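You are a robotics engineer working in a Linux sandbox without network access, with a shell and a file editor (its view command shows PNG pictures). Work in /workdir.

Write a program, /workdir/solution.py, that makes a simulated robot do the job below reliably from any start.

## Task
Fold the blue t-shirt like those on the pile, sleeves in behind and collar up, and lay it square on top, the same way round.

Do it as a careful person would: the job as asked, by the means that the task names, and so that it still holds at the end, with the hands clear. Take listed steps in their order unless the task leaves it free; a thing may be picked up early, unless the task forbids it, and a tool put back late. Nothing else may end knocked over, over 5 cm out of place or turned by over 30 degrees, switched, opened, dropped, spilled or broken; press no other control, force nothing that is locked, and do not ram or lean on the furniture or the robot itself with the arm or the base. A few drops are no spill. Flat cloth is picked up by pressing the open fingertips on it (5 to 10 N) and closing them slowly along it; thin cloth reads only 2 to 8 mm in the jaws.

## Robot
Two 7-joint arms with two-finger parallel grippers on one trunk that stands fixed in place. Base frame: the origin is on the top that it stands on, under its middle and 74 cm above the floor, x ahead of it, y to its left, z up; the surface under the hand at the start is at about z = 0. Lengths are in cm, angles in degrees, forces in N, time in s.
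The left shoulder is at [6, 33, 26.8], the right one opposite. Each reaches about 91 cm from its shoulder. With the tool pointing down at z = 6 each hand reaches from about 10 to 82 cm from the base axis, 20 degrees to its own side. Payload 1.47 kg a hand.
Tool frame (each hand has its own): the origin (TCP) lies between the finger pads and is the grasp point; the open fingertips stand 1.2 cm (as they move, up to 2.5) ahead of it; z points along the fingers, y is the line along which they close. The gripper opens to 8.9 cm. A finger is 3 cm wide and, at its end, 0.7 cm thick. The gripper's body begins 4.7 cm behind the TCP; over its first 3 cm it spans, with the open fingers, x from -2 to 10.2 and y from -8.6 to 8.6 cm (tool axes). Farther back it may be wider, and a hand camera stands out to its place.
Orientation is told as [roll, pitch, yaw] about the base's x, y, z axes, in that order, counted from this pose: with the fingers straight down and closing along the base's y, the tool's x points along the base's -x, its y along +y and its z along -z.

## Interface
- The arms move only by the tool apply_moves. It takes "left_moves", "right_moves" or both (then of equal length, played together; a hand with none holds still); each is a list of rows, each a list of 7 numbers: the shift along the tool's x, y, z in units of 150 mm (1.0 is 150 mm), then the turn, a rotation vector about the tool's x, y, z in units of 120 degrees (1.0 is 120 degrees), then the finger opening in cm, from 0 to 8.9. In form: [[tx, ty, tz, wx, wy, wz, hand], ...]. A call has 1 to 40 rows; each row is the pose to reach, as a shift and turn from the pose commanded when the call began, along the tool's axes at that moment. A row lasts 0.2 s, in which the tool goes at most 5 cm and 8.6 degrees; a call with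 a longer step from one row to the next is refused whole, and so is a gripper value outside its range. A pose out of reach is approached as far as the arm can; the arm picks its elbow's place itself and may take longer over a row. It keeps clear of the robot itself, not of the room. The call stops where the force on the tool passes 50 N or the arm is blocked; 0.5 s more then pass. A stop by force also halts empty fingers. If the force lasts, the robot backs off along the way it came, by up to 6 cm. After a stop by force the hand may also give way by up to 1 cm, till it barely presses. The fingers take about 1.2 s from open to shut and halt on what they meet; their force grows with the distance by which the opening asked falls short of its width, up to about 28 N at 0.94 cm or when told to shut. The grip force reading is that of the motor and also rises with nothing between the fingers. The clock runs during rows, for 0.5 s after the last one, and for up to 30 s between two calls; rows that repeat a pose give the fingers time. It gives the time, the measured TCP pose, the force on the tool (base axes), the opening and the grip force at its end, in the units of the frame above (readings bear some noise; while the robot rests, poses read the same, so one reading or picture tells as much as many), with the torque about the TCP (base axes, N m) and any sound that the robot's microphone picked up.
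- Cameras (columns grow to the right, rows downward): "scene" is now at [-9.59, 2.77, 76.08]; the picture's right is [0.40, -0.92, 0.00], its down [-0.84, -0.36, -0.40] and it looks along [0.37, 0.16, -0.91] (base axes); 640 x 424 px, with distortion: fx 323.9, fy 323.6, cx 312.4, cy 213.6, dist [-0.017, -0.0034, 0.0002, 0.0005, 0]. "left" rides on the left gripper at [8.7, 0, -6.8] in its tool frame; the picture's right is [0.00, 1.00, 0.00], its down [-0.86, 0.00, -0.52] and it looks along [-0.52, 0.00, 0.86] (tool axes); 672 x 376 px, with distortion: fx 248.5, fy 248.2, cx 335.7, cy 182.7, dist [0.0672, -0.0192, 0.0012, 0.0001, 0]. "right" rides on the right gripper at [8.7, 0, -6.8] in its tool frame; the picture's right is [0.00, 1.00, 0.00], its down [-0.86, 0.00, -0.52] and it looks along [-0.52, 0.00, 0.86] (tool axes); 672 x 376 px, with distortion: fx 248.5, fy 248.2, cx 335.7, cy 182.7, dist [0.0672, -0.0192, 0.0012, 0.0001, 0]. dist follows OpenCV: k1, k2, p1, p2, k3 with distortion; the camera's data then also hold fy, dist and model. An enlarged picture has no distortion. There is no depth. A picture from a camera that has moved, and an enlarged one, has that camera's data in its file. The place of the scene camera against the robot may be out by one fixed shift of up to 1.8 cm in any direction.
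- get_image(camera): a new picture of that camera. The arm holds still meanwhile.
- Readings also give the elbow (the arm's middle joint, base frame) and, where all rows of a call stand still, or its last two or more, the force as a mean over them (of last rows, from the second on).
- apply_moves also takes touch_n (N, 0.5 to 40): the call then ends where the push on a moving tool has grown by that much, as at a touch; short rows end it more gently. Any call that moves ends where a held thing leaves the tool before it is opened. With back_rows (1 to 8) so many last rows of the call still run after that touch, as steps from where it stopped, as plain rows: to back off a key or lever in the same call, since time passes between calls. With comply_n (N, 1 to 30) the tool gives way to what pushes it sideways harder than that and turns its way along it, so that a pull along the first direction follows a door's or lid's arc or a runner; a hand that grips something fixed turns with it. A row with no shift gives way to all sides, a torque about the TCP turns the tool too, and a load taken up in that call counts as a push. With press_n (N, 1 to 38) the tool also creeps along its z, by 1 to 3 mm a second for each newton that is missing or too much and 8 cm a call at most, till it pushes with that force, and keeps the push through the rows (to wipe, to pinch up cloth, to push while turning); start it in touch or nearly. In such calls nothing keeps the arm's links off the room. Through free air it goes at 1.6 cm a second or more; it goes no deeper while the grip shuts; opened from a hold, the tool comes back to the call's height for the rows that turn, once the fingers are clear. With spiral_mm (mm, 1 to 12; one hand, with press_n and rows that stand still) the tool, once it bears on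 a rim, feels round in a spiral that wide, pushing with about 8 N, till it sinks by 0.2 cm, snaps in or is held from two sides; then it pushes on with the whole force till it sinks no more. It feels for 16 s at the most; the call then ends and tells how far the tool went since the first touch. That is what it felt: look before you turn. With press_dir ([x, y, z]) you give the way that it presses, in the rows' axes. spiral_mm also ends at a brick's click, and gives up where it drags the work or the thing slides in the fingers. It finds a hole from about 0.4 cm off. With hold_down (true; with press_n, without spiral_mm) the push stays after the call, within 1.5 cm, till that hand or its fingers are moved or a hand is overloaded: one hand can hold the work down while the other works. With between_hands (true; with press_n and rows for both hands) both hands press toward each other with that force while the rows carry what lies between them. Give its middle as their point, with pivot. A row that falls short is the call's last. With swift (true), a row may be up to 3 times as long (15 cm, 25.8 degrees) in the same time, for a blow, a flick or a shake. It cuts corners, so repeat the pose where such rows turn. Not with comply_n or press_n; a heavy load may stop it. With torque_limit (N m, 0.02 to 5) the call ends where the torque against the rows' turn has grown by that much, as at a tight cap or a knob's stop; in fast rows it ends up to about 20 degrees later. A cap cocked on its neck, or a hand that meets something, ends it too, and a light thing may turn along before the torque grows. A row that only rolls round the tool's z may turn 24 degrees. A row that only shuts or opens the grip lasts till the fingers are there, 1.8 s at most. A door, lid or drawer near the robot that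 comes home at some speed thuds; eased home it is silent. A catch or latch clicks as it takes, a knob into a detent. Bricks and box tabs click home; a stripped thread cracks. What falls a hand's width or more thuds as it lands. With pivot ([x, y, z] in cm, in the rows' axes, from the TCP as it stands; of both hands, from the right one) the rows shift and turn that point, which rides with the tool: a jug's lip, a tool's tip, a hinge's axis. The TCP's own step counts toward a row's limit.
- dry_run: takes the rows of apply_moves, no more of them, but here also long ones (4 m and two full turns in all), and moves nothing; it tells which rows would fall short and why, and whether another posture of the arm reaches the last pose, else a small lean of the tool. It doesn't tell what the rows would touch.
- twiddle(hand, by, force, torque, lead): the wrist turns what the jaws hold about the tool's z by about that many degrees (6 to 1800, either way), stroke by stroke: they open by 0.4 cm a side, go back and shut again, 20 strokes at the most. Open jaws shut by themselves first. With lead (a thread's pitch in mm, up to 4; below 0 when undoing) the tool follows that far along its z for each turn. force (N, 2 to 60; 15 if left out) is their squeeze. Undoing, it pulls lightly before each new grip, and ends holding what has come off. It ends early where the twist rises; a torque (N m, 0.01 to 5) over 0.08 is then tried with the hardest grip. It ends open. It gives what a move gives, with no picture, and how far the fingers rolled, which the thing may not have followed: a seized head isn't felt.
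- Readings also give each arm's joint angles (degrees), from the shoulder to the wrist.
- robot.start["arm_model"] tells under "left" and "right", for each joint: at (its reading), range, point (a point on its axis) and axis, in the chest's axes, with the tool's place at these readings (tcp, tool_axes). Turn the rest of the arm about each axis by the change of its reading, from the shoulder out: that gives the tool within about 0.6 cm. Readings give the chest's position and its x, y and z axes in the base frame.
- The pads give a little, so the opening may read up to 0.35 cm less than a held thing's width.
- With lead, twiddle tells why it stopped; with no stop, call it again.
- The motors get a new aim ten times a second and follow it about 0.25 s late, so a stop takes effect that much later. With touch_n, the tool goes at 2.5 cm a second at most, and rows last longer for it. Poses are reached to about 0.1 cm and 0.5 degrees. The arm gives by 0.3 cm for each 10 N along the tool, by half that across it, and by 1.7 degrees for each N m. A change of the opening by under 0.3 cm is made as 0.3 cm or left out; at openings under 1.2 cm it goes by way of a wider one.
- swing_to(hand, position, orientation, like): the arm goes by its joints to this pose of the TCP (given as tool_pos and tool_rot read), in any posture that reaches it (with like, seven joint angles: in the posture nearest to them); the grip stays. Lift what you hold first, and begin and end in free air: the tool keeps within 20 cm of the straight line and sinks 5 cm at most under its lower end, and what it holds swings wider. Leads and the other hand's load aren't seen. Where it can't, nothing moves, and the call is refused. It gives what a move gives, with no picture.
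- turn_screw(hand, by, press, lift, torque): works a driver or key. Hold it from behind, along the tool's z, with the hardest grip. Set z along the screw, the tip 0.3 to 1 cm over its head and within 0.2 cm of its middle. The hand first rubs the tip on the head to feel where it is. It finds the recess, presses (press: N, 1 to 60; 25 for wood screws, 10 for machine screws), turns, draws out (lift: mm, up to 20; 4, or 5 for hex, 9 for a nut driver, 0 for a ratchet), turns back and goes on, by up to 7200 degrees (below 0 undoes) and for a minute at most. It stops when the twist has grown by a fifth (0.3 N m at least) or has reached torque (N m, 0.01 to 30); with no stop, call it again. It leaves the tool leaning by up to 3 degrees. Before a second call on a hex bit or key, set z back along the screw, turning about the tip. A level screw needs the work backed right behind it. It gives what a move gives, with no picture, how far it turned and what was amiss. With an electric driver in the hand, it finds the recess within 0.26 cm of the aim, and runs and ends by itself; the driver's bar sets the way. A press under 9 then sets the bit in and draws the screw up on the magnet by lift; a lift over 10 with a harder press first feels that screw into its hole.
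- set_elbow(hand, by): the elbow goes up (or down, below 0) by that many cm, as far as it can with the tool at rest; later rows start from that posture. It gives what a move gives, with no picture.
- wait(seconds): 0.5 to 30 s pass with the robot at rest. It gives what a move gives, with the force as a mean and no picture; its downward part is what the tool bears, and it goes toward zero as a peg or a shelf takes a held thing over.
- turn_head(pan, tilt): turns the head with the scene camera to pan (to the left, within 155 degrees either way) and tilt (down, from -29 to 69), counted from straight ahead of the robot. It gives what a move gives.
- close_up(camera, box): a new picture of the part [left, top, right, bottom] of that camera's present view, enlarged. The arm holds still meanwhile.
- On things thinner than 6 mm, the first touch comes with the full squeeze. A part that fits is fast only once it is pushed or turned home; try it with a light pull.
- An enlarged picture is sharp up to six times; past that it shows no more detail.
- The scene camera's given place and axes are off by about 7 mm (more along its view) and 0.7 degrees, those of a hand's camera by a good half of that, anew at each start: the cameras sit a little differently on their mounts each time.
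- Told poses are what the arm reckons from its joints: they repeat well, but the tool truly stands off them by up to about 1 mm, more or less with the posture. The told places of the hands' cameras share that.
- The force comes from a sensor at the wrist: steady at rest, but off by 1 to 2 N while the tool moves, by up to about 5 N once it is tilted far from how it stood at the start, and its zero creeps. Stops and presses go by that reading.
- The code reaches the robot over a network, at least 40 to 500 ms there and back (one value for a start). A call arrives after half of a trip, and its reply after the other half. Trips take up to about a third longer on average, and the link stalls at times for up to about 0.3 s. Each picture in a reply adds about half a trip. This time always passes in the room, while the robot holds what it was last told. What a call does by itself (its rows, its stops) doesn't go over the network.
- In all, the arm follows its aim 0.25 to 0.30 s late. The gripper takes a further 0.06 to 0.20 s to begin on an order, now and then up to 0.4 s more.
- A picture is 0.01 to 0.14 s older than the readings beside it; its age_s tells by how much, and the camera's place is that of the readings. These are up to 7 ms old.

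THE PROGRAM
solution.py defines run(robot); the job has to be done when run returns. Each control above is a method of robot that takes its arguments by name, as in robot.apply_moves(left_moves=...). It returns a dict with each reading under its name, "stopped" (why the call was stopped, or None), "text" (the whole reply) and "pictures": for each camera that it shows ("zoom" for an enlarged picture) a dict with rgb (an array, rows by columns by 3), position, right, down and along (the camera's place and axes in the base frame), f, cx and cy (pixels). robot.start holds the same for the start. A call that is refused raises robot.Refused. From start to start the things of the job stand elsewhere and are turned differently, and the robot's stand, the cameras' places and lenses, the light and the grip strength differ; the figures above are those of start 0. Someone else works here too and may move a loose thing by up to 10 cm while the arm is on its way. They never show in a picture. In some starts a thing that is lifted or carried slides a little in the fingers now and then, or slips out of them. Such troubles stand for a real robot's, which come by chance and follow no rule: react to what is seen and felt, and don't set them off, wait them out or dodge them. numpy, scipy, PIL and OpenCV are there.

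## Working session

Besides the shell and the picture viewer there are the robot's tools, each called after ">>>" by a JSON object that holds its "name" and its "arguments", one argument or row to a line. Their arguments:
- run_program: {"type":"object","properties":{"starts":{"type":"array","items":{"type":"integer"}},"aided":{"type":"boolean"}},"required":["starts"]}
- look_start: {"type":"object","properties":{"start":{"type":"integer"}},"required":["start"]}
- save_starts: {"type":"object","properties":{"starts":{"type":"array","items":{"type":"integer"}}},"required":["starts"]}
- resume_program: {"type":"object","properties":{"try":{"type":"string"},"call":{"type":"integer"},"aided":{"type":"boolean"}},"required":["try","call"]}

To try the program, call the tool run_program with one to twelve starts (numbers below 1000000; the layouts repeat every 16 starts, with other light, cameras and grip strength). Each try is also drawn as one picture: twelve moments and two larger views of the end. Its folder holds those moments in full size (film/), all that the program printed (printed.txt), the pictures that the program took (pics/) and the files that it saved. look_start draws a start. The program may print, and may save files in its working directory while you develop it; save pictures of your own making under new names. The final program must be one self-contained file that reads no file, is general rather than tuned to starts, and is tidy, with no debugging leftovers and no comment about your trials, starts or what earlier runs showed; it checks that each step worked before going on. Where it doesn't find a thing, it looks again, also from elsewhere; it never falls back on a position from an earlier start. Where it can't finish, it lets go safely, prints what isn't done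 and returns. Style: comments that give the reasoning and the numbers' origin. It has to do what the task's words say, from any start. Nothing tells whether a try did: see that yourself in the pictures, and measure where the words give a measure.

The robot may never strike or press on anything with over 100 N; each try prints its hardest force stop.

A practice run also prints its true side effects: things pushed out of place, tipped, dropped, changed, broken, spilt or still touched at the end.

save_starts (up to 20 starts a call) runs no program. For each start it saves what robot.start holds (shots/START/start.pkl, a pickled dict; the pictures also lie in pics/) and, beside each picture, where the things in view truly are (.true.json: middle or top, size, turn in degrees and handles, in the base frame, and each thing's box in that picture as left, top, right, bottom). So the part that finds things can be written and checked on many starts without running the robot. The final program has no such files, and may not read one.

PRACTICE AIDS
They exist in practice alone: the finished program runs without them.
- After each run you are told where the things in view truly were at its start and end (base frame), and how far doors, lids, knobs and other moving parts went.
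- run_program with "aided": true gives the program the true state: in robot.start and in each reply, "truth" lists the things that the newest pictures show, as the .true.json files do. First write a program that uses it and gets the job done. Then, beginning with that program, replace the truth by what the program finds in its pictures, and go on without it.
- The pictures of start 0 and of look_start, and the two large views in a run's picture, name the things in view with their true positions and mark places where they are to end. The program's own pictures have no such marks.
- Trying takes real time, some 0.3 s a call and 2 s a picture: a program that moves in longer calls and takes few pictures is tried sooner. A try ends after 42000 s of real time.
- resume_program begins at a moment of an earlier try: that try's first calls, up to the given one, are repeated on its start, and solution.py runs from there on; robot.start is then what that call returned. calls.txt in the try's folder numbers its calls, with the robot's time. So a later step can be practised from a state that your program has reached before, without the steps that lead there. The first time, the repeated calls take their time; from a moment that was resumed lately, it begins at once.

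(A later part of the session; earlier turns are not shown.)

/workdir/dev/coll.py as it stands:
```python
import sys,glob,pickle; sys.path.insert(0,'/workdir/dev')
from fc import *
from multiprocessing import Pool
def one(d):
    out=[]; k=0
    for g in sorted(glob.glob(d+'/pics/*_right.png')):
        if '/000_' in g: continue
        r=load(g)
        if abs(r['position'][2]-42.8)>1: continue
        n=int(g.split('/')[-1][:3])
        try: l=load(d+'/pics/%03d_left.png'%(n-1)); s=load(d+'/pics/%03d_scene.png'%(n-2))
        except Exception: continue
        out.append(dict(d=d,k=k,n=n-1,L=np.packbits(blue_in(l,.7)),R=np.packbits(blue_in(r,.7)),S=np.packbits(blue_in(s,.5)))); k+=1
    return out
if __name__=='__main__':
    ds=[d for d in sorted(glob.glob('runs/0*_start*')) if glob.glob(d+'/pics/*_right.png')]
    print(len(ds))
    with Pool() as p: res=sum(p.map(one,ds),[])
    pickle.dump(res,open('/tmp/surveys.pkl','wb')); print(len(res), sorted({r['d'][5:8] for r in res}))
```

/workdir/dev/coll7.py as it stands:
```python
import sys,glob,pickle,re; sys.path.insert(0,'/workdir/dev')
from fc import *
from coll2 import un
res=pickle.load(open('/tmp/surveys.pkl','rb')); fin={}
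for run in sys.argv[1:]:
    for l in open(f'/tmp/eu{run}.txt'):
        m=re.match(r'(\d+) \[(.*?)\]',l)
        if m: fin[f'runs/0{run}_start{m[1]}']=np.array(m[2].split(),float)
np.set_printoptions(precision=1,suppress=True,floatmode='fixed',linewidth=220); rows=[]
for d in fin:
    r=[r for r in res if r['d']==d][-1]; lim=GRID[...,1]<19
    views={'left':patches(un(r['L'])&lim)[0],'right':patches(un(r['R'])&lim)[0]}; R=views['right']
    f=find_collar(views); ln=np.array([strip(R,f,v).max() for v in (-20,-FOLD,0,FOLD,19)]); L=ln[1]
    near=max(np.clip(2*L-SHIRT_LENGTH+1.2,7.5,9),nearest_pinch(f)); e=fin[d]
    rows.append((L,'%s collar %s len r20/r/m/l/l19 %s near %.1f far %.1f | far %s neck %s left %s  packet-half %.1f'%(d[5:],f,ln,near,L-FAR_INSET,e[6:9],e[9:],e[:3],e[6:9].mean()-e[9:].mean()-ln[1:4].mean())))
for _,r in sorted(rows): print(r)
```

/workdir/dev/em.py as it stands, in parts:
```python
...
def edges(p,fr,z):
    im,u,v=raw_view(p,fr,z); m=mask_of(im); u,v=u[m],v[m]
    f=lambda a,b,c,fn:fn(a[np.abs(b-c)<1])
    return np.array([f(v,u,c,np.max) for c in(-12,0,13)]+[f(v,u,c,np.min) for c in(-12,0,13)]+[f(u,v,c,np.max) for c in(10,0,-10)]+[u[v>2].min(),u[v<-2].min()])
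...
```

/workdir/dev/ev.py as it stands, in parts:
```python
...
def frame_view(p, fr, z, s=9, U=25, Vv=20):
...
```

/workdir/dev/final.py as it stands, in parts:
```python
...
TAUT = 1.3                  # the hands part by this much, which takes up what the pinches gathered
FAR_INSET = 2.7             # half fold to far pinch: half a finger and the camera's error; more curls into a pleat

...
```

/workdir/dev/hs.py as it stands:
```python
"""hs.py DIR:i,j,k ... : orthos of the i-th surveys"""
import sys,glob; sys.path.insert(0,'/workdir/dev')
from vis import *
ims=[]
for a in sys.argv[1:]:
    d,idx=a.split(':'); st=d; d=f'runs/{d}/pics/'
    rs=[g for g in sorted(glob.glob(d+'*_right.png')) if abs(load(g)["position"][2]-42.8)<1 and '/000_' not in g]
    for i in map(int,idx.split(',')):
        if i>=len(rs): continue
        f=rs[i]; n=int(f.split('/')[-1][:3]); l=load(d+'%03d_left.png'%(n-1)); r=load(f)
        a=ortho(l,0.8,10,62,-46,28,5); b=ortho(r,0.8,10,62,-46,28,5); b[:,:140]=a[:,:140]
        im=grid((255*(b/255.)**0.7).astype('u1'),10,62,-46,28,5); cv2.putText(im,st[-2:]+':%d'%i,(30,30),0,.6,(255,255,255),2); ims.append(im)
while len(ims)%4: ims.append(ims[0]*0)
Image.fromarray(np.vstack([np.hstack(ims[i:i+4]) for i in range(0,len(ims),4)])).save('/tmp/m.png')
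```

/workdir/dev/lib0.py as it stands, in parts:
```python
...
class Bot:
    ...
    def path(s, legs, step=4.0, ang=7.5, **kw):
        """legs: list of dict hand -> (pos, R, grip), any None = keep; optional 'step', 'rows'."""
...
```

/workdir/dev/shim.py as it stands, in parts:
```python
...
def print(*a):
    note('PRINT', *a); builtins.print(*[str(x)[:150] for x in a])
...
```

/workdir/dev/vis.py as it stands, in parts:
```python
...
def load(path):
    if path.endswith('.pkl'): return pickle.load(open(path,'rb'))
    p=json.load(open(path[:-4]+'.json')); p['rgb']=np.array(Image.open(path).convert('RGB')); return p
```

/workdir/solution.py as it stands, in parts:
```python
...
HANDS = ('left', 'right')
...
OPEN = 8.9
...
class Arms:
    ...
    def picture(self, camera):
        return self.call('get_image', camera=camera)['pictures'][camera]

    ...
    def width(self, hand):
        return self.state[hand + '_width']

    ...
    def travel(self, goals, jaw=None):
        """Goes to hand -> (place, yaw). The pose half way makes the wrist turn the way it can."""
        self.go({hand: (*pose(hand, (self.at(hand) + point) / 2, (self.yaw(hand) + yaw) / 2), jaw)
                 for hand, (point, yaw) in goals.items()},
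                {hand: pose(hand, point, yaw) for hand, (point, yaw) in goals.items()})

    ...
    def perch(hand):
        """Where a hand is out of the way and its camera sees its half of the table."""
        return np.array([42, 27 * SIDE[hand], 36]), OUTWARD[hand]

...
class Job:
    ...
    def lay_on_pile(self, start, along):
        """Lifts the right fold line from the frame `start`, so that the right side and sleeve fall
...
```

>>> {"name": "run_program", "arguments": {
  "starts": [154,155,156,157,158,159,160,161,162,163,164,165]
}}

```text
start 154: the program ran to its end; ended at 207 s after 90 calls; force stops 0; side effects: none; picture: runs/042_start154/film.png
truly, at the start (base frame, cm): blue t-shirt middle [27.5, -4.9, 0.8], its own corners (two of the hem, then the upper outer ends) [[47.8, -21.4, 1.6], [38.3, 13.4, 1.6], [7.9, 18.0, 0.3], [21.7, -20.5, 0.9]], the middle of its top edge [10.6, -13.4, 0.6], 55% lying open
truly, at the end (base frame, cm): blue t-shirt middle [29.9, 56.8, 5.0], its own corners (two of the hem, then the upper outer ends) [[21.9, 46.6, 5.5], [19.3, 55.8, 4.4], [21.5, 50.0, 4.1], [24.0, 59.4, 5.2]], the middle of its top edge [11.6, 55.6, 4.1], 29% lying open
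The shirt lies folded on the pile.

start 155: the program ran to its end; ended at 208 s after 92 calls; force stops 0; side effects: none; picture: runs/042_start155/film.png
truly, at the start (base frame, cm): blue t-shirt middle [33.7, 19.1, 0.8], its own corners (two of the hem, then the upper outer ends) [[49.0, -2.1, 1.6], [48.8, 33.9, 1.6], [20.8, 46.3, 0.3], [24.1, 5.5, 0.9]], the middle of its top edge [15.1, 15.3, 0.6], 55% lying open
truly, at the end (base frame, cm): blue t-shirt middle [29.7, 74.0, 5.0], its own corners (two of the hem, then the upper outer ends) [[16.8, 69.0, 5.6], [19.2, 77.9, 4.4], [19.5, 70.8, 4.0], [25.6, 79.8, 5.5]], the middle of its top edge [11.6, 77.3, 4.1], 30% lying open
The shirt lies folded on the pile.

start 156: the program ran to its end; ended at 157 s after 74 calls; force stops 0; side effects: none; picture: runs/042_start156/film.png
truly, at the start (base frame, cm): blue t-shirt middle [33.2, 7.9, 0.8], its own corners (two of the hem, then the upper outer ends) [[51.7, -10.5, 1.6], [45.7, 25.0, 1.6], [16.0, 32.7, 0.3], [25.9, -7.0, 0.9]], the middle of its top edge [15.5, 1.2, 0.6], 55% lying open
truly, at the end (base frame, cm): blue t-shirt middle [32.0, 61.1, 5.2], its own corners (two of the hem, then the upper outer ends) [[21.5, 53.5, 4.4], [16.7, 64.6, 4.5], [26.9, 57.8, 4.2], [27.9, 64.8, 4.7]], the middle of its top edge [14.6, 56.7, 4.1], 29% lying open
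The shirt lies folded on the pile.

start 157: the program ran to its end; ended at 184 s after 74 calls; force stops 0; side effects: none; picture: runs/042_start157/film.png
truly, at the start (base frame, cm): blue t-shirt middle [29.2, -1.8, 0.8], its own corners (two of the hem, then the upper outer ends) [[45.9, -22.0, 1.6], [43.3, 14.0, 1.6], [14.4, 24.5, 0.3], [20.5, -16.0, 0.9]], the middle of its top edge [10.9, -6.9, 0.6], 55% lying open
truly, at the end (base frame, cm): blue t-shirt middle [38.1, 54.3, 5.1], its own corners (two of the hem, then the upper outer ends) [[27.1, 44.3, 4.5], [26.8, 52.9, 4.8], [31.6, 47.7, 4.7], [31.0, 58.1, 5.0]], the middle of its top edge [20.0, 50.9, 4.1], 29% lying open; folded blue t-shirt middle [35.8, 53.4, 2.9], turned 98.0 degrees; folded blue t-shirt middle [34.4, 52.3, 0.9], turned 97.0 degrees
The shirt lies folded on the pile.

start 158: the program ran to its end; ended at 164 s after 76 calls; force stops 0; side effects: none; picture: runs/042_start158/film.png
truly, at the start (base frame, cm): blue t-shirt middle [31.8, 17.0, 0.8], its own corners (two of the hem, then the upper outer ends) [[48.0, -3.5, 1.6], [46.3, 32.5, 1.6], [17.7, 43.7, 0.3], [22.8, 3.0, 0.9]], the middle of its top edge [13.4, 12.4, 0.6], 55% lying open; folded blue t-shirt middle [27.2, 70.3, 2.9], turned 112.0 degrees; folded blue t-shirt middle [26.2, 70.0, 0.9], turned 109.0 degrees
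truly, at the end (base frame, cm): blue t-shirt middle [27.8, 70.3, 5.4], its own corners (two of the hem, then the upper outer ends) [[24.3, 58.3, 5.4], [17.1, 67.7, 4.4], [23.3, 61.6, 4.0], [28.2, 68.3, 6.3]], the middle of its top edge [10.6, 64.1, 4.1], 27% lying open
The shirt lies folded on the pile.

start 159: the program ran to its end; ended at 163 s after 76 calls; force stops 0; side effects: none; picture: runs/042_start159/film.png
truly, at the start (base frame, cm): blue t-shirt middle [35.0, 10.7, 0.8], its own corners (two of the hem, then the upper outer ends) [[51.3, -9.8, 1.6], [49.4, 26.2, 1.6], [20.8, 37.3, 0.3], [26.0, -3.3, 0.9]], the middle of its top edge [16.7, 6.1, 0.6], 55% lying open; folded blue t-shirt middle [36.6, 67.6, 2.9], turned 80.0 degrees; folded blue t-shirt middle [35.1, 67.5, 0.9], turned 78.0 degrees
truly, at the end (base frame, cm): blue t-shirt middle [37.7, 68.1, 5.0], its own corners (two of the hem, then the upper outer ends) [[23.7, 64.9, 4.2], [25.4, 73.1, 4.2], [27.8, 64.0, 4.1], [33.3, 72.8, 4.9]], the middle of its top edge [19.7, 70.8, 4.1], 29% lying open
The shirt lies folded on the pile.

start 160: the program ran to its end; ended at 207 s after 92 calls; force stops 0; side effects: none; picture: runs/042_start160/film.png
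truly, at the start (base frame, cm): blue t-shirt middle [29.4, 14.8, 0.8], its own corners (two of the hem, then the upper outer ends) [[41.3, -8.5, 1.6], [46.5, 27.2, 1.6], [20.7, 43.6, 0.3], [17.8, 2.8, 0.9]], the middle of its top edge [10.5, 13.8, 0.6], 55% lying open
truly, at the end (base frame, cm): blue t-shirt middle [28.1, 73.3, 5.1], its own corners (two of the hem, then the upper outer ends) [[14.9, 71.3, 4.1], [16.6, 76.8, 4.4], [17.5, 68.4, 4.0], [23.5, 76.5, 5.2]], the middle of its top edge [10.4, 78.2, 4.1], 29% lying open
The shirt lies folded on the pile.

start 161: the program ran to its end; ended at 196 s after 90 calls; force stops 0; side effects: none; picture: runs/042_start161/film.png
truly, at the start (base frame, cm): blue t-shirt middle [27.6, -5.7, 0.8], its own corners (two of the hem, then the upper outer ends) [[46.4, -23.9, 1.6], [39.9, 11.5, 1.6], [10.1, 18.8, 0.3], [20.5, -20.8, 0.9]], the middle of its top edge [10.0, -12.7, 0.6], 55% lying open
truly, at the end (base frame, cm): blue t-shirt middle [21.2, 57.4, 5.0], its own corners (two of the hem, then the upper outer ends) [[9.0, 49.6, 5.4], [9.9, 60.7, 4.4], [11.3, 52.4, 4.0], [16.1, 61.9, 5.0]], the middle of its top edge [3.2, 59.6, 4.1], 29% lying open
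The shirt lies folded on the pile.

start 162: the program ran to its end; ended at 197 s after 90 calls; force stops 0; side effects: none; picture: runs/042_start162/film.png
truly, at the start (base frame, cm): blue t-shirt middle [31.8, 4.5, 0.8], its own corners (two of the hem, then the upper outer ends) [[49.5, -14.8, 1.6], [45.1, 21.0, 1.6], [15.7, 30.0, 0.3], [23.8, -10.1, 0.9]], the middle of its top edge [13.8, -1.4, 0.6], 55% lying open
truly, at the end (base frame, cm): blue t-shirt middle [25.1, 59.5, 5.0], its own corners (two of the hem, then the upper outer ends) [[13.9, 54.5, 4.2], [12.5, 62.5, 4.4], [15.0, 54.2, 4.0], [20.1, 62.4, 4.9]], the middle of its top edge [6.6, 60.2, 4.1], 30% lying open
The shirt lies folded on the pile.

start 163: the program ran to its end; ended at 175 s after 74 calls; force stops 0; side effects: none; picture: runs/042_start163/film.png
truly, at the start (base frame, cm): blue t-shirt middle [30.1, -3.5, 0.8], its own corners (two of the hem, then the upper outer ends) [[51.4, -18.8, 1.6], [39.8, 15.4, 1.6], [9.2, 18.2, 0.3], [25.3, -19.4, 0.9]], the middle of its top edge [13.7, -13.0, 0.6], 55% lying open
truly, at the end (base frame, cm): blue t-shirt middle [38.1, 56.5, 5.0], its own corners (two of the hem, then the upper outer ends) [[26.9, 48.3, 5.6], [26.8, 57.8, 4.7], [29.6, 50.0, 4.0], [33.0, 59.8, 5.7]], the middle of its top edge [19.4, 58.4, 4.1], 29% lying open; folded blue t-shirt middle [36.4, 56.1, 2.9], turned 87.0 degrees
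The shirt lies folded on the pile.

start 164: the program ran to its end; ended at 185 s after 74 calls; force stops 0; side effects: none; picture: runs/042_start164/film.png
truly, at the start (base frame, cm): blue t-shirt middle [33.6, 11.5, 0.8], its own corners (two of the hem, then the upper outer ends) [[52.2, -6.9, 1.6], [46.1, 28.6, 1.6], [16.4, 36.3, 0.3], [26.3, -3.4, 0.9]], the middle of its top edge [15.9, 4.8, 0.6], 55% lying open; folded blue t-shirt middle [31.3, 64.1, 2.9], turned 95.0 degrees; folded blue t-shirt middle [29.8, 63.0, 0.9], turned 93.0 degrees
truly, at the end (base frame, cm): blue t-shirt middle [33.5, 65.1, 5.0], its own corners (two of the hem, then the upper outer ends) [[21.3, 57.4, 5.2], [21.1, 67.9, 4.4], [24.7, 59.9, 4.0], [27.6, 69.5, 4.9]], the middle of its top edge [15.5, 62.3, 4.1], 29% lying open
The shirt lies folded on the pile.

start 165: the program ran to its end; ended at 175 s after 74 calls; force stops 0; side effects: none; picture: runs/042_start165/film.png
truly, at the start (base frame, cm): blue t-shirt middle [33.3, 12.5, 0.8], its own corners (two of the hem, then the upper outer ends) [[50.9, -6.9, 1.6], [46.6, 28.9, 1.6], [17.4, 38.1, 0.3], [25.2, -2.1, 0.9]], the middle of its top edge [15.3, 6.6, 0.6], 55% lying open; folded blue t-shirt middle [31.6, 62.3, 2.9], turned 85.0 degrees; folded blue t-shirt middle [29.9, 62.6, 0.9], turned 82.0 degrees
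truly, at the end (base frame, cm): blue t-shirt middle [34.6, 62.9, 5.2], its own corners (two of the hem, then the upper outer ends) [[20.7, 57.1, 4.3], [26.0, 63.8, 5.3], [25.2, 56.4, 4.0], [29.6, 66.9, 5.0]], the middle of its top edge [15.5, 64.3, 4.1], 29% lying open
The shirt lies folded on the pile.
```

```bash
cd /workdir; md5sum solution.py; rm -f /tmp/m.png /tmp/e.png; python3 dev/eu.py 042 | tee /tmp/eu42.txt; cat runs/042_*/printed.txt | sort | uniq -c
```

```text
2520b906aef0879b25d2f00e89f76e13  solution.py
      left n/m/f | right n/m/f | far l/m/r | neck l/r
154 [ 14.1  13.9  13.5 -14.4 -14.1 -14.1  18.8  17.8  17.5 -18.1 -17.5] LxW 35.8 x 28.0 over 0.2 short 1.1 | end 35.8 x 28.1
155 [ 14.2  14.1  13.7 -14.2 -13.7 -14.1  17.9  17.3  17.3 -18.6 -18.2] LxW 35.9 x 28.0 over 0.0 short 1.3 | end 35.9 x 28.1
156 [ 14.8  14.2  12.9 -14.1 -14.2 -14.4  16.9  17.1  16.6 -18.2 -18.1] LxW 35.0 x 28.2 over 0.5 short 2.0 | end 35.0 x 28.2
157 [ 14.2  14.1  14.1 -13.7 -13.3 -13.5  19.1  18.2  17.9 -17.4 -16.8] LxW 35.5 x 27.6 over 0.5 short 1.8 | end 35.4 x 27.5
158 [ 13.8  13.5  13.2 -14.7 -14.8 -14.4  17.5  17.4  16.8 -18.7 -18.6] LxW 35.9 x 28.1 over 0.5 short 1.8 | end 36.0 x 28.1
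159 [ 14.7  14.7  13.9 -13.8 -13.7 -13.9  18.2  17.9  18.2 -17.8 -17.8] LxW 35.9 x 28.3 over 0.4 short 0.8 | end 36.0 x 28.3
160 no packet ValueError('zero-size array to reduction operation maximum which has no identity')
161 [ 14.4  14.4  13.7 -14.3 -13.9 -14.3  18.2  17.9  18.4 -18.6 -17.9] LxW 36.4 x 28.3 over 0.1 short 0.7 | end 36.1 x 28.3
162 [ 14.3  13.9  13.5 -13.8 -13.8 -14.2  17.9  17.3  17.4 -18.4 -17.9] LxW 35.7 x 27.9 over -0.0 short 1.3 | end 35.6 x 27.9
163 [ 14.6  14.3  13.9 -13.6 -13.5 -13.9  18.9  18.2  17.6 -18.3 -18.5] LxW 36.6 x 28.0 over 0.3 short 1.0 | end 36.8 x 27.8
164 [ 14.9  14.4  13.7 -13.7 -13.5 -13.8  18.7  17.9  18.1 -18.2 -17.1] LxW 35.9 x 28.0 over 0.6 short 1.5 | end 36.0 x 28.0
165 [ 14.3  14.1  13.7 -13.7 -13.4 -13.8  19.4  19.6  18.2 -18.3 -17.7] LxW 37.1 x 27.7 over 1.0 short 0.9 | end 37.1 x 27.6
mean [ 14.4  14.1  13.6 -14.0 -13.8 -14.0  18.3  17.9  17.6 -18.2 -17.8] 
sd   [0.3 0.3 0.3 0.3 0.4 0.3 0.7 0.7 0.5 0.4 0.5] 
bare [ 14.0  13.7  13.3 -13.8 -13.6 -13.5  17.7  17.8  17.4 -17.3 -17.3]
     12 The shirt lies folded on the pile.
```

View /tmp/m.png

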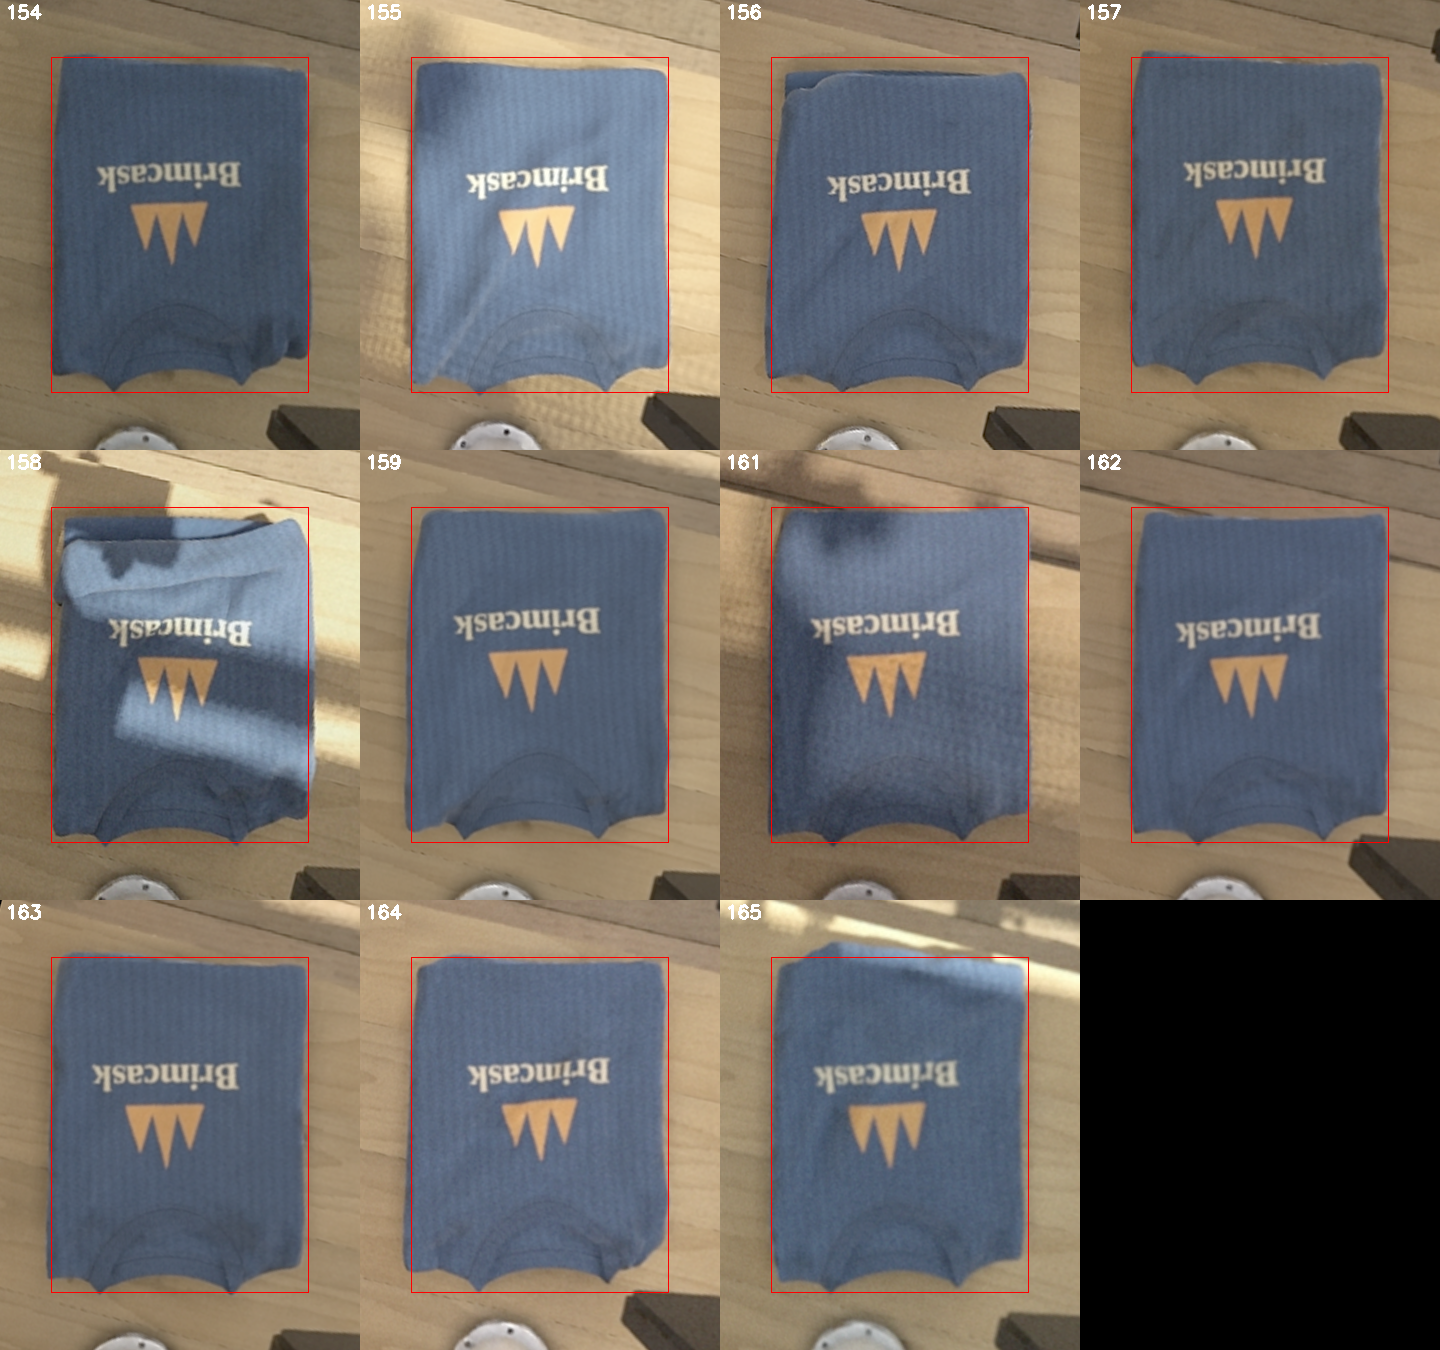

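```bash
cd /workdir; rm -f /tmp/m.png /tmp/n.png; python3 dev/hs.py 042_start158:3 042_start156:3 042_start160:3 042_start165:3; python3 - <<'EOF'
import glob,sys; sys.path.insert(0,'dev')
from vis import *
rows=[]
for s in (158,156,160):
    d=f'runs/042_start{s}/pics/'; last=sorted(glob.glob(d+'*_scene.png'))[-1]
    after=[f for f in sorted(glob.glob(d+'*_left.png')) if f>last]
    rows.append(np.hstack([np.array(Image.open(f).convert('RGB')) for f in (after[0],after[-1])]))
top=np.array(Image.open('/tmp/m.png').convert('RGB')); top=cv2.resize(top,(1344,int(top.shape[0]*1344/top.shape[1])))
Image.fromarray(np.vstack([top]+rows)).save('/tmp/n.png')
EOF
python3 dev/coll.py >/dev/null; python3 dev/coll7.py 42; python3 dev/coll8.py 42 | head -13
```

```text
042_start156 collar [19.4 -9.5  0.2] len r20/r/m/l/l19 [33.3 34.3 35.1 34.4 33.9] near 7.5 far 31.6 | far [16.9 17.1 16.6] neck [-18.2 -18.1] left [14.8 14.2 12.9]  packet-half 0.4
042_start158 collar [18.6 -9.5 -0.9] len r20/r/m/l/l19 [35.2 35.4 36.2 36.5 36.4] near 7.5 far 32.7 | far [17.5 17.4 16.8] neck [-18.7 -18.6] left [13.8 13.5 13.2]  packet-half -0.1
042_start154 collar [ 19.9 -10.0  -0.6] len r20/r/m/l/l19 [35.3 35.5 36.3 36.5 36.4] near 7.5 far 32.8 | far [18.8 17.8 17.5] neck [-18.1 -17.5] left [14.1 13.9 13.5]  packet-half -0.3
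042_start155 collar [19.6 -9.5 -1.0] len r20/r/m/l/l19 [35.0 35.7 36.5 36.7 36.9] near 7.5 far 33.0 | far [17.9 17.3 17.3] neck [-18.6 -18.2] left [14.2 14.1 13.7]  packet-half -0.4
042_start162 collar [ 19.0 -10.1  -0.7] len r20/r/m/l/l19 [35.5 35.9 36.3 36.3 36.3] near 7.5 far 33.2 | far [17.9 17.3 17.4] neck [-18.4 -17.9] left [14.3 13.9 13.5]  packet-half -0.5
042_start161 collar [19.0 -9.0 -1.2] len r20/r/m/l/l19 [35.4 36.0 35.8 35.7 35.1] near 7.5 far 33.3 | far [18.2 17.9 18.4] neck [-18.6 -17.9] left [14.4 14.4 13.7]  packet-half 0.6
042_start165 collar [ 18.8 -10.3  -0.6] len r20/r/m/l/l19 [35.7 36.1 36.5 36.3 36.3] near 7.7 far 33.4 | far [19.4 19.6 18.2] neck [-18.3 -17.7] left [14.3 14.1 13.7]  packet-half 0.8
042_start157 collar [18.5 -9.6 -0.8] len r20/r/m/l/l19 [36.0 36.4 37.0 37.1 37.0] near 8.3 far 33.7 | far [19.1 18.2 17.9] neck [-17.4 -16.8] left [14.2 14.1 14.1]  packet-half -1.3
042_start163 collar [ 18.8 -10.4  -1.0] len r20/r/m/l/l19 [36.3 36.5 36.5 36.5 36.4] near 8.4 far 33.8 | far [18.9 18.2 17.6] neck [-18.3 -18.5] left [14.6 14.3 13.9]  packet-half 0.1
042_start159 collar [19.7 -9.7 -1.7] len r20/r/m/l/l19 [35.7 36.5 36.6 35.7 35.5] near 8.4 far 33.8 | far [18.2 17.9 18.2] neck [-17.8 -17.8] left [14.7 14.7 13.9]  packet-half -0.4
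042_start164 collar [17.6 -9.3 -0.2] len r20/r/m/l/l19 [36.5 36.9 37.4 37.1 37.0] near 9.0 far 34.2 | far [18.7 17.9 18.1] neck [-18.2 -17.1] left [14.9 14.4 13.7]  packet-half -1.2
neck_res far_res L-R S-R (L-R)1 farL-farR
042_start156 [-0.30  0.15 -1.44 -2.12 -1.54 -1.00]
042_start158 [-0.13 -0.08 -0.12 -0.65 -0.17 -0.25]
042_start161 [ 0.06  0.69 -0.19 -2.76  0.01  0.25]
042_start163 [ 0.15 -0.33 -0.78  0.83 -0.74 -0.75]
042_start155 [ 0.24  0.24  0.94 -0.63  0.52  0.50]
042_start162 [ 0.32 -0.06  0.26  0.77 -0.10 -0.25]
042_start165 [ 0.54  0.61  0.44 -1.63  0.23  0.25]
042_start154 [ 0.73  0.55  0.21  0.12 -0.04 -1.00]
042_start159 [ 0.80  0.29  0.07  0.65 -0.08 -0.50]
042_start164 [1.34 0.15 2.01 0.84 1.55 0.25]
042_start157 [ 1.74  0.27  1.06 -0.77  0.55 -0.50]
[ 0.50  0.23  0.22 -0.49  0.02 -0.27] [0.59 0.30 0.88 1.21 0.74 0.51]
```

View /tmp/n.png

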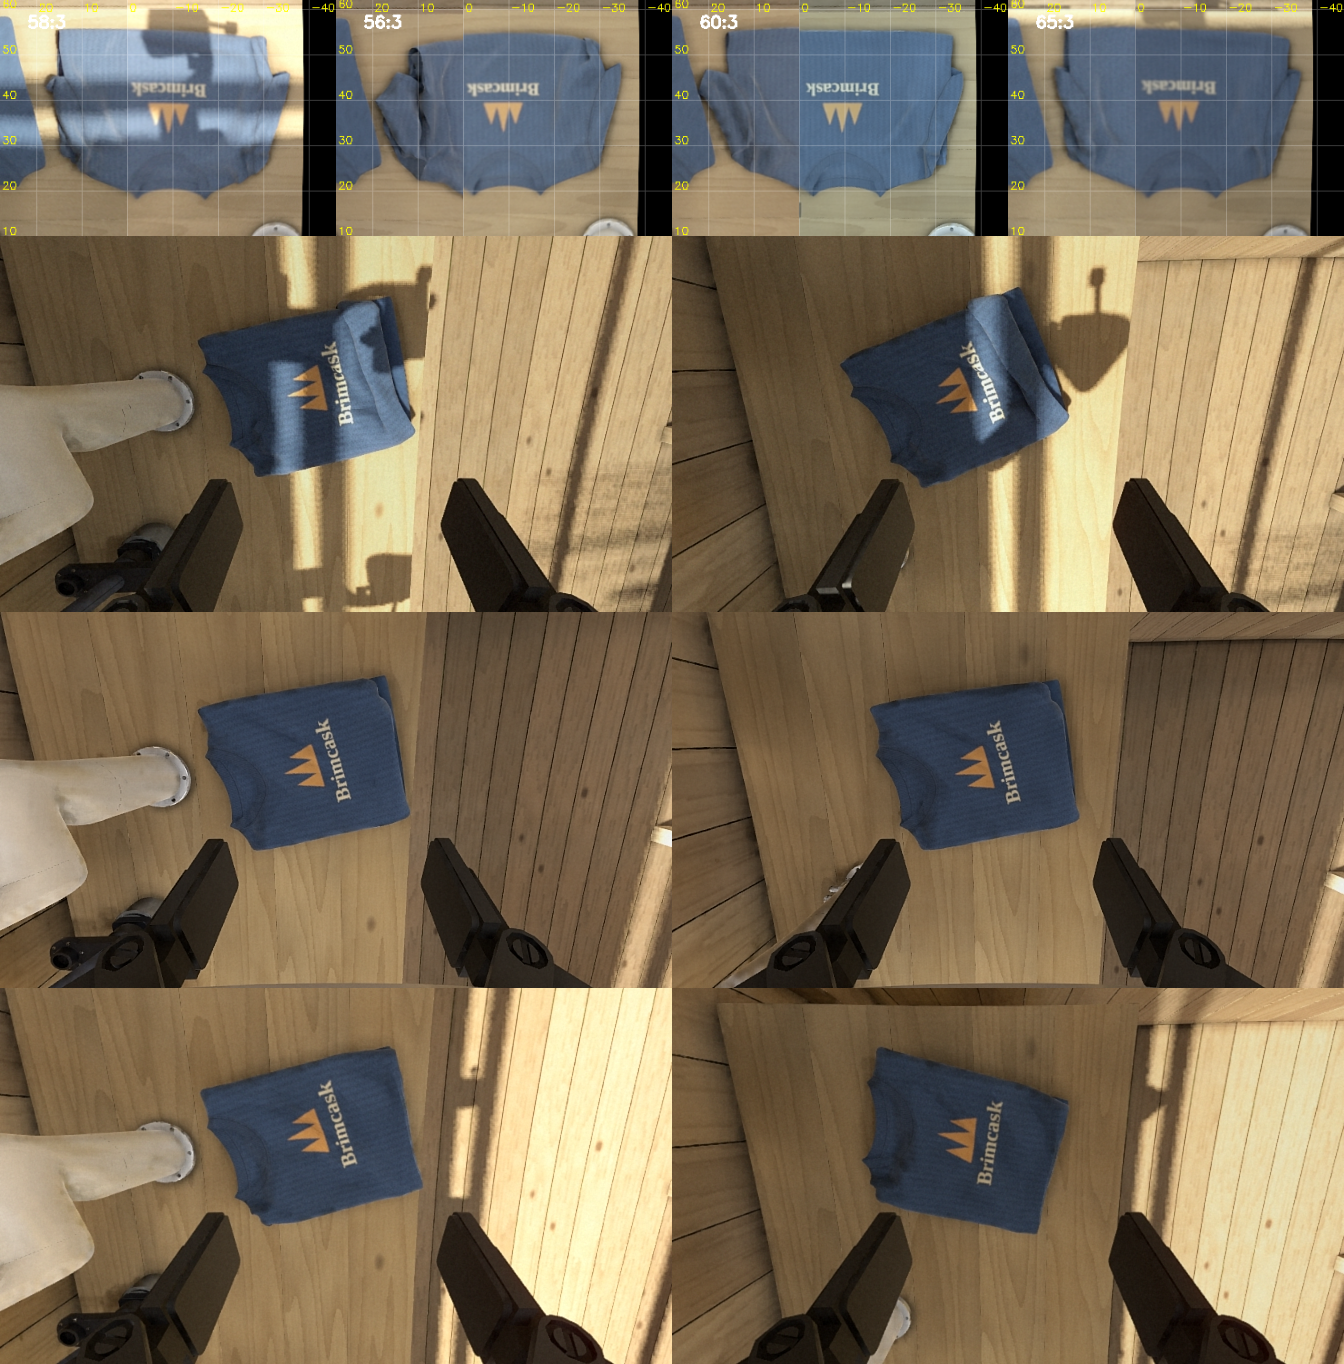

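View /workdir/runs/042_start158/film.png

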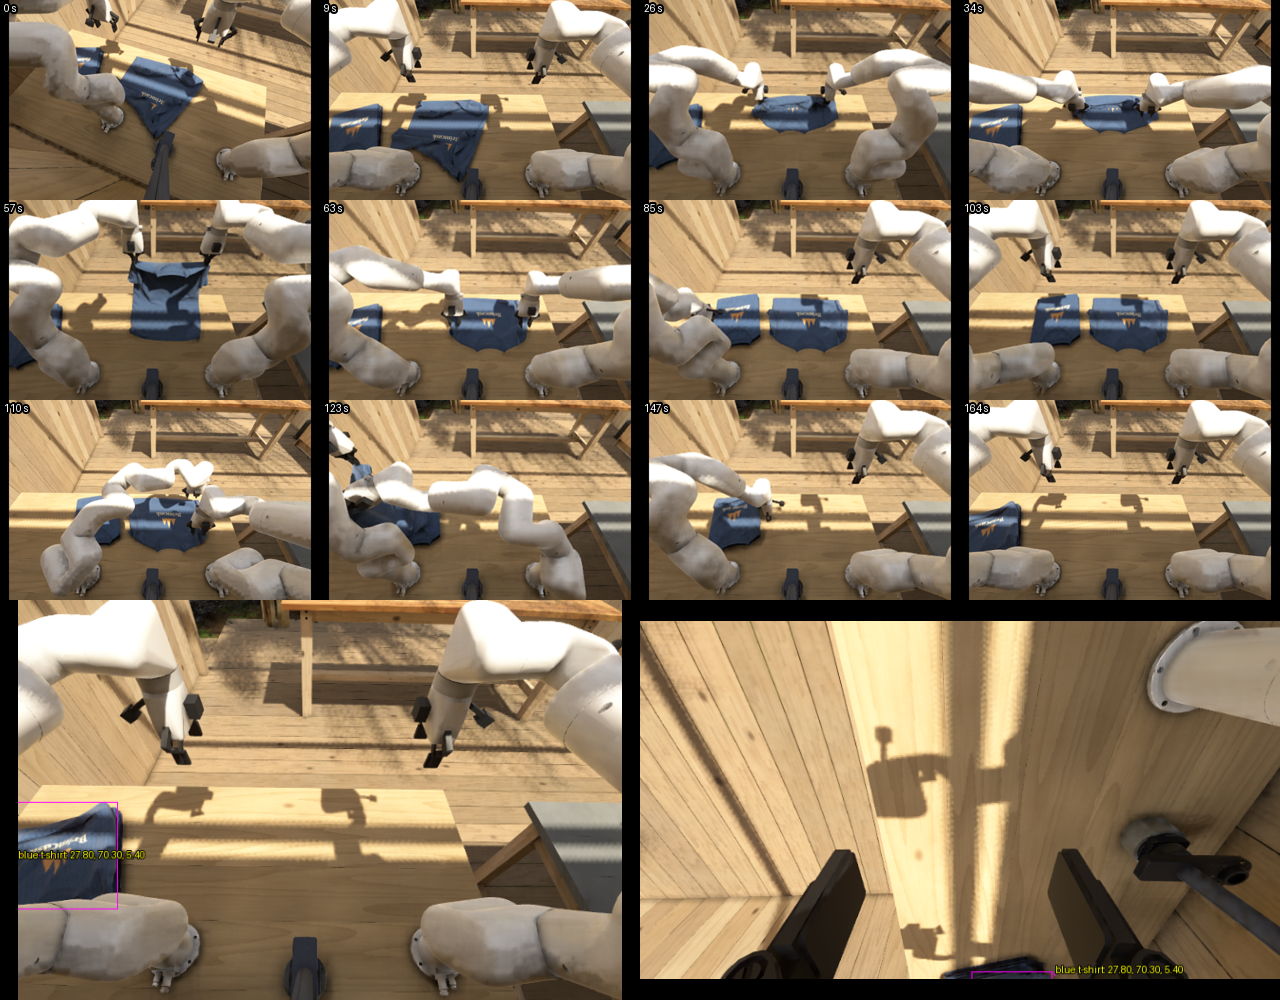

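```bash
cd /workdir; cat dev/res.py; cat dev/mkr.sh; cat dev/er.py; python3 dev/args.py runs/042_start158; sed -i 's/^FAR_INSET = 2.7/FAR_INSET = 3.3/' dev/final.py; python3 dev/args.py runs/041_start147 runs/040_start141; cp dev/final_040.py dev/final.py; sed -n 55,68p runs/042_start158/calls.txt
```

```text
# ---- dev: resumed lay-down only
CASES = {
    166.2: ([36.371, -23.417, -0.388], {'left': 13.886, 'right': -11.686}, [38.182, 35.707, 13.479]),  # 029_start97 call 63
    145.7: ([36.429, -23.584, -0.449], {'left': 14.328, 'right': -10.917}, [38.356, 35.912, 13.766]),  # 029_start98 call 63
    154.7: ([35.935, -24.316, 0.305], {'left': 13.571, 'right': -11.371}, [38.161, 35.696, 13.369]),  # 029_start96 call 65
    122.9: ([35.61, -24.589, -0.705], {'left': 13.902, 'right': -11.702}, [37.416, 35.756, 13.631]),  # 029_start101 call 55
}
def run(robot):
    J = Job(robot); A = J.arms; A.jaw = {h: 0.0 for h in HANDS}
    start, along, J.pile.frame = CASES[min(CASES, key=lambda t: abs(t - robot.start['time']))]
    J.pile.frame = np.array(J.pile.frame); A.picture('scene')
    def look():
        for c in ('left', 'right', 'scene'): A.picture(c)
    J.check_grip = look
    A.park = lambda hands=HANDS: hands == HANDS and A.travel({'right': A.perch('right')}) or hands != HANDS and A.travel({'left': A.perch('left')}, OPEN)
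    J.lay_on_pile(np.array(start), along)
    J.pile.look(J.pile.frame); J.pile.look(J.pile.frame, -1)
    print([t.get('top_z') for t in A.state.get('truth', []) if t['name'] == 'blue t-shirt'])
cd /workdir; cat dev/final.py dev/res.py > solution.py; printf '%s\n' "$1" >> solution.py; echo "$(ls runs | tail -1 | cut -c1-3)+1: $1" >> dev/res.log
"""er.py RUNS : packet of a resumed lay-down in the pile's true frame (mean of both camera sides); with the pictures at the turn"""
import sys, glob; sys.path.insert(0,'/workdir/dev')
from vis import *
from em import edges
from ev import frame_view
TRUE={'98':(37.9,35.7,13.3),'97':(37.6,35.6,13.0),'96':(37.7,35.6,13),'101':(37.0,35.65,13.2)}
np.set_printoptions(precision=1,suppress=True,linewidth=200,floatmode='fixed'); rows=[]
for r in sys.argv[1:]:
    r=glob.glob(f'runs/{r}_*')[0]; fr=TRUE[r.split('start')[1]]
    ls=sorted(glob.glob(r+'/pics/*_left.png')); a,b=load(ls[-2]),load(ls[-1])
    print(r,(edges(a,fr,5.5)+edges(b,fr,5.5))/2); im=frame_view(a,fr,5.5); cv2.putText(im,r[5:],(5,18),0,.6,(255,255,255),2)
    g=lambda f,box:cv2.resize((255*(load(f)['rgb'][box[1]:box[3],box[0]:box[2]]/255.)**.65).astype('u1'),(int(450*(box[2]-box[0])/(box[3]-box[1])),450),interpolation=cv2.INTER_CUBIC)
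    rows.append(np.hstack([im,g(ls[-3],(150,0,530,300)),g(sorted(glob.glob(r+'/pics/*_right.png'))[-1],(100,0,560,376))]))
Image.fromarray(np.vstack(rows)).save('/tmp/m.png')
    115.7: ([36.571, -24.128, -0.943], {'left': 14.829, 'right': -11.676}, [37.754, 35.55, 12.905]),  # runs/042_start158 call 57
    125.8: ([35.753, -24.345, -0.787], {'left': 15.058, 'right': -11.22}, [38.37, 35.951, 12.518]),  # runs/041_start147 call 55
    132.0: ([36.761, -24.68, -0.765], {'left': 14.781, 'right': -11.571}, [38.547, 35.786, 12.07]),  # runs/040_start141 call 55
55 111.2 s apply_moves
56 113.0 s apply_moves
57 115.7 s apply_moves
58 115.7 s get_image
59 122.8 s apply_moves
60 126.2 s apply_moves
61 127.8 s apply_moves
62 130.8 s apply_moves
63 135.2 s apply_moves
64 137.3 s swing_to
65 138.4 s swing_to
66 138.5 s get_image
67 142.1 s swing_to
68 143.1 s apply_moves
```

```bash
cd /workdir; cat > dev/res.py <<'EOF'


# ---- dev: resumed lay-down only
CASES = {
    115.7: ([36.571, -24.128, -0.943], {'left': 14.829, 'right': -11.676}, [37.754, 35.55, 12.905]),  # runs/042_start158 call 57
    125.8: ([35.753, -24.345, -0.787], {'left': 15.058, 'right': -11.22}, [38.37, 35.951, 12.518]),  # runs/041_start147 call 55
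    132.0: ([36.761, -24.68, -0.765], {'left': 14.781, 'right': -11.571}, [38.547, 35.786, 12.07]),  # runs/040_start141 call 55
}
def run(robot):
    J = Job(robot); A = J.arms; A.jaw = {h: 0.0 for h in HANDS}
    start, along, J.pile.frame = CASES[min(CASES, key=lambda t: abs(t - robot.start['time']))]
    J.pile.frame = np.array(J.pile.frame); A.picture('scene'); print('widths', A.width('left'), A.width('right'))
    def look():
        for c in ('left', 'right', 'scene'): A.picture(c)
    J.check_grip = look
    A.park = lambda hands=HANDS: hands == HANDS and A.travel({'right': A.perch('right')}) or hands != HANDS and A.travel({'left': A.perch('left')}, OPEN)
    J.lay_on_pile(np.array(start), along)
    J.pile.look(J.pile.frame)
EOF
cat > dev/er.py <<'EOF'
"""er.py RUNS : packet of a resumed lay-down in the pile's frame; with the pictures on the way"""
import sys, glob; sys.path.insert(0,'/workdir/dev')
from vis import *
from em import edges
from ev import frame_view
TRUE={'158':(37.3,35.5,12.9),'147':(37.9,35.85,12.5),'141':(38.1,35.7,12.1)}
np.set_printoptions(precision=1,suppress=True,linewidth=200,floatmode='fixed'); rows=[]
for r in sys.argv[1:]:
    r=glob.glob(f'runs/{r}_*')[0]; fr=TRUE[r.split('start')[1]]
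    ls=sorted(glob.glob(r+'/pics/*_left.png')); a=load(ls[-1])
    print(r,edges(a,fr,5.5)); im=frame_view(a,fr,5.5); cv2.putText(im,r[5:],(5,18),0,.6,(255,255,255),2)
    g=lambda f,box:cv2.resize((255*(load(f)['rgb'][box[1]:box[3],box[0]:box[2]]/255.)**.65).astype('u1'),(int(450*(box[2]-box[0])/(box[3]-box[1])),450),interpolation=cv2.INTER_CUBIC)
    rows.append(np.hstack([im,g(ls[-2],(150,0,530,300)),g(sorted(glob.glob(r+'/pics/*_right.png'))[-1],(100,0,560,376))]))
Image.fromarray(np.vstack(rows)).save('/tmp/m.png')
EOF
sh dev/mkr.sh '# same path'
```

```text
(no output)
```

>>> {"name": "resume_program", "arguments": {
  "try": "042_start158",
  "call": 57
}}

```text
start 158: the program ran to its end; ended at 137 s after 11 calls; force stops 0; side effects: staff pile was pushed out of place; picture: runs/043_start158/film.png
truly, at the start (base frame, cm): blue t-shirt middle [31.8, 17.0, 0.8], its own corners (two of the hem, then the upper outer ends) [[48.0, -3.5, 1.6], [46.3, 32.5, 1.6], [17.7, 43.7, 0.3], [22.8, 3.0, 0.9]], the middle of its top edge [13.4, 12.4, 0.6], 55% lying open; folded blue t-shirt middle [27.2, 70.3, 2.9], turned 112.0 degrees; folded blue t-shirt middle [26.2, 70.0, 0.9], turned 109.0 degrees
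truly, at the end (base frame, cm): blue t-shirt middle [38.4, 35.2, 5.4], its own corners (two of the hem, then the upper outer ends) [[32.9, 24.3, 5.3], [27.6, 34.2, 4.4], [32.5, 27.3, 4.0], [39.5, 31.0, 6.4]], the middle of its top edge [20.6, 32.4, 4.1], 27% lying open; folded blue t-shirt middle [37.5, 35.4, 2.9], turned 102.0 degrees; folded blue t-shirt middle [36.2, 35.0, 0.9], turned 100.0 degrees
widths 0.31 0.68
```

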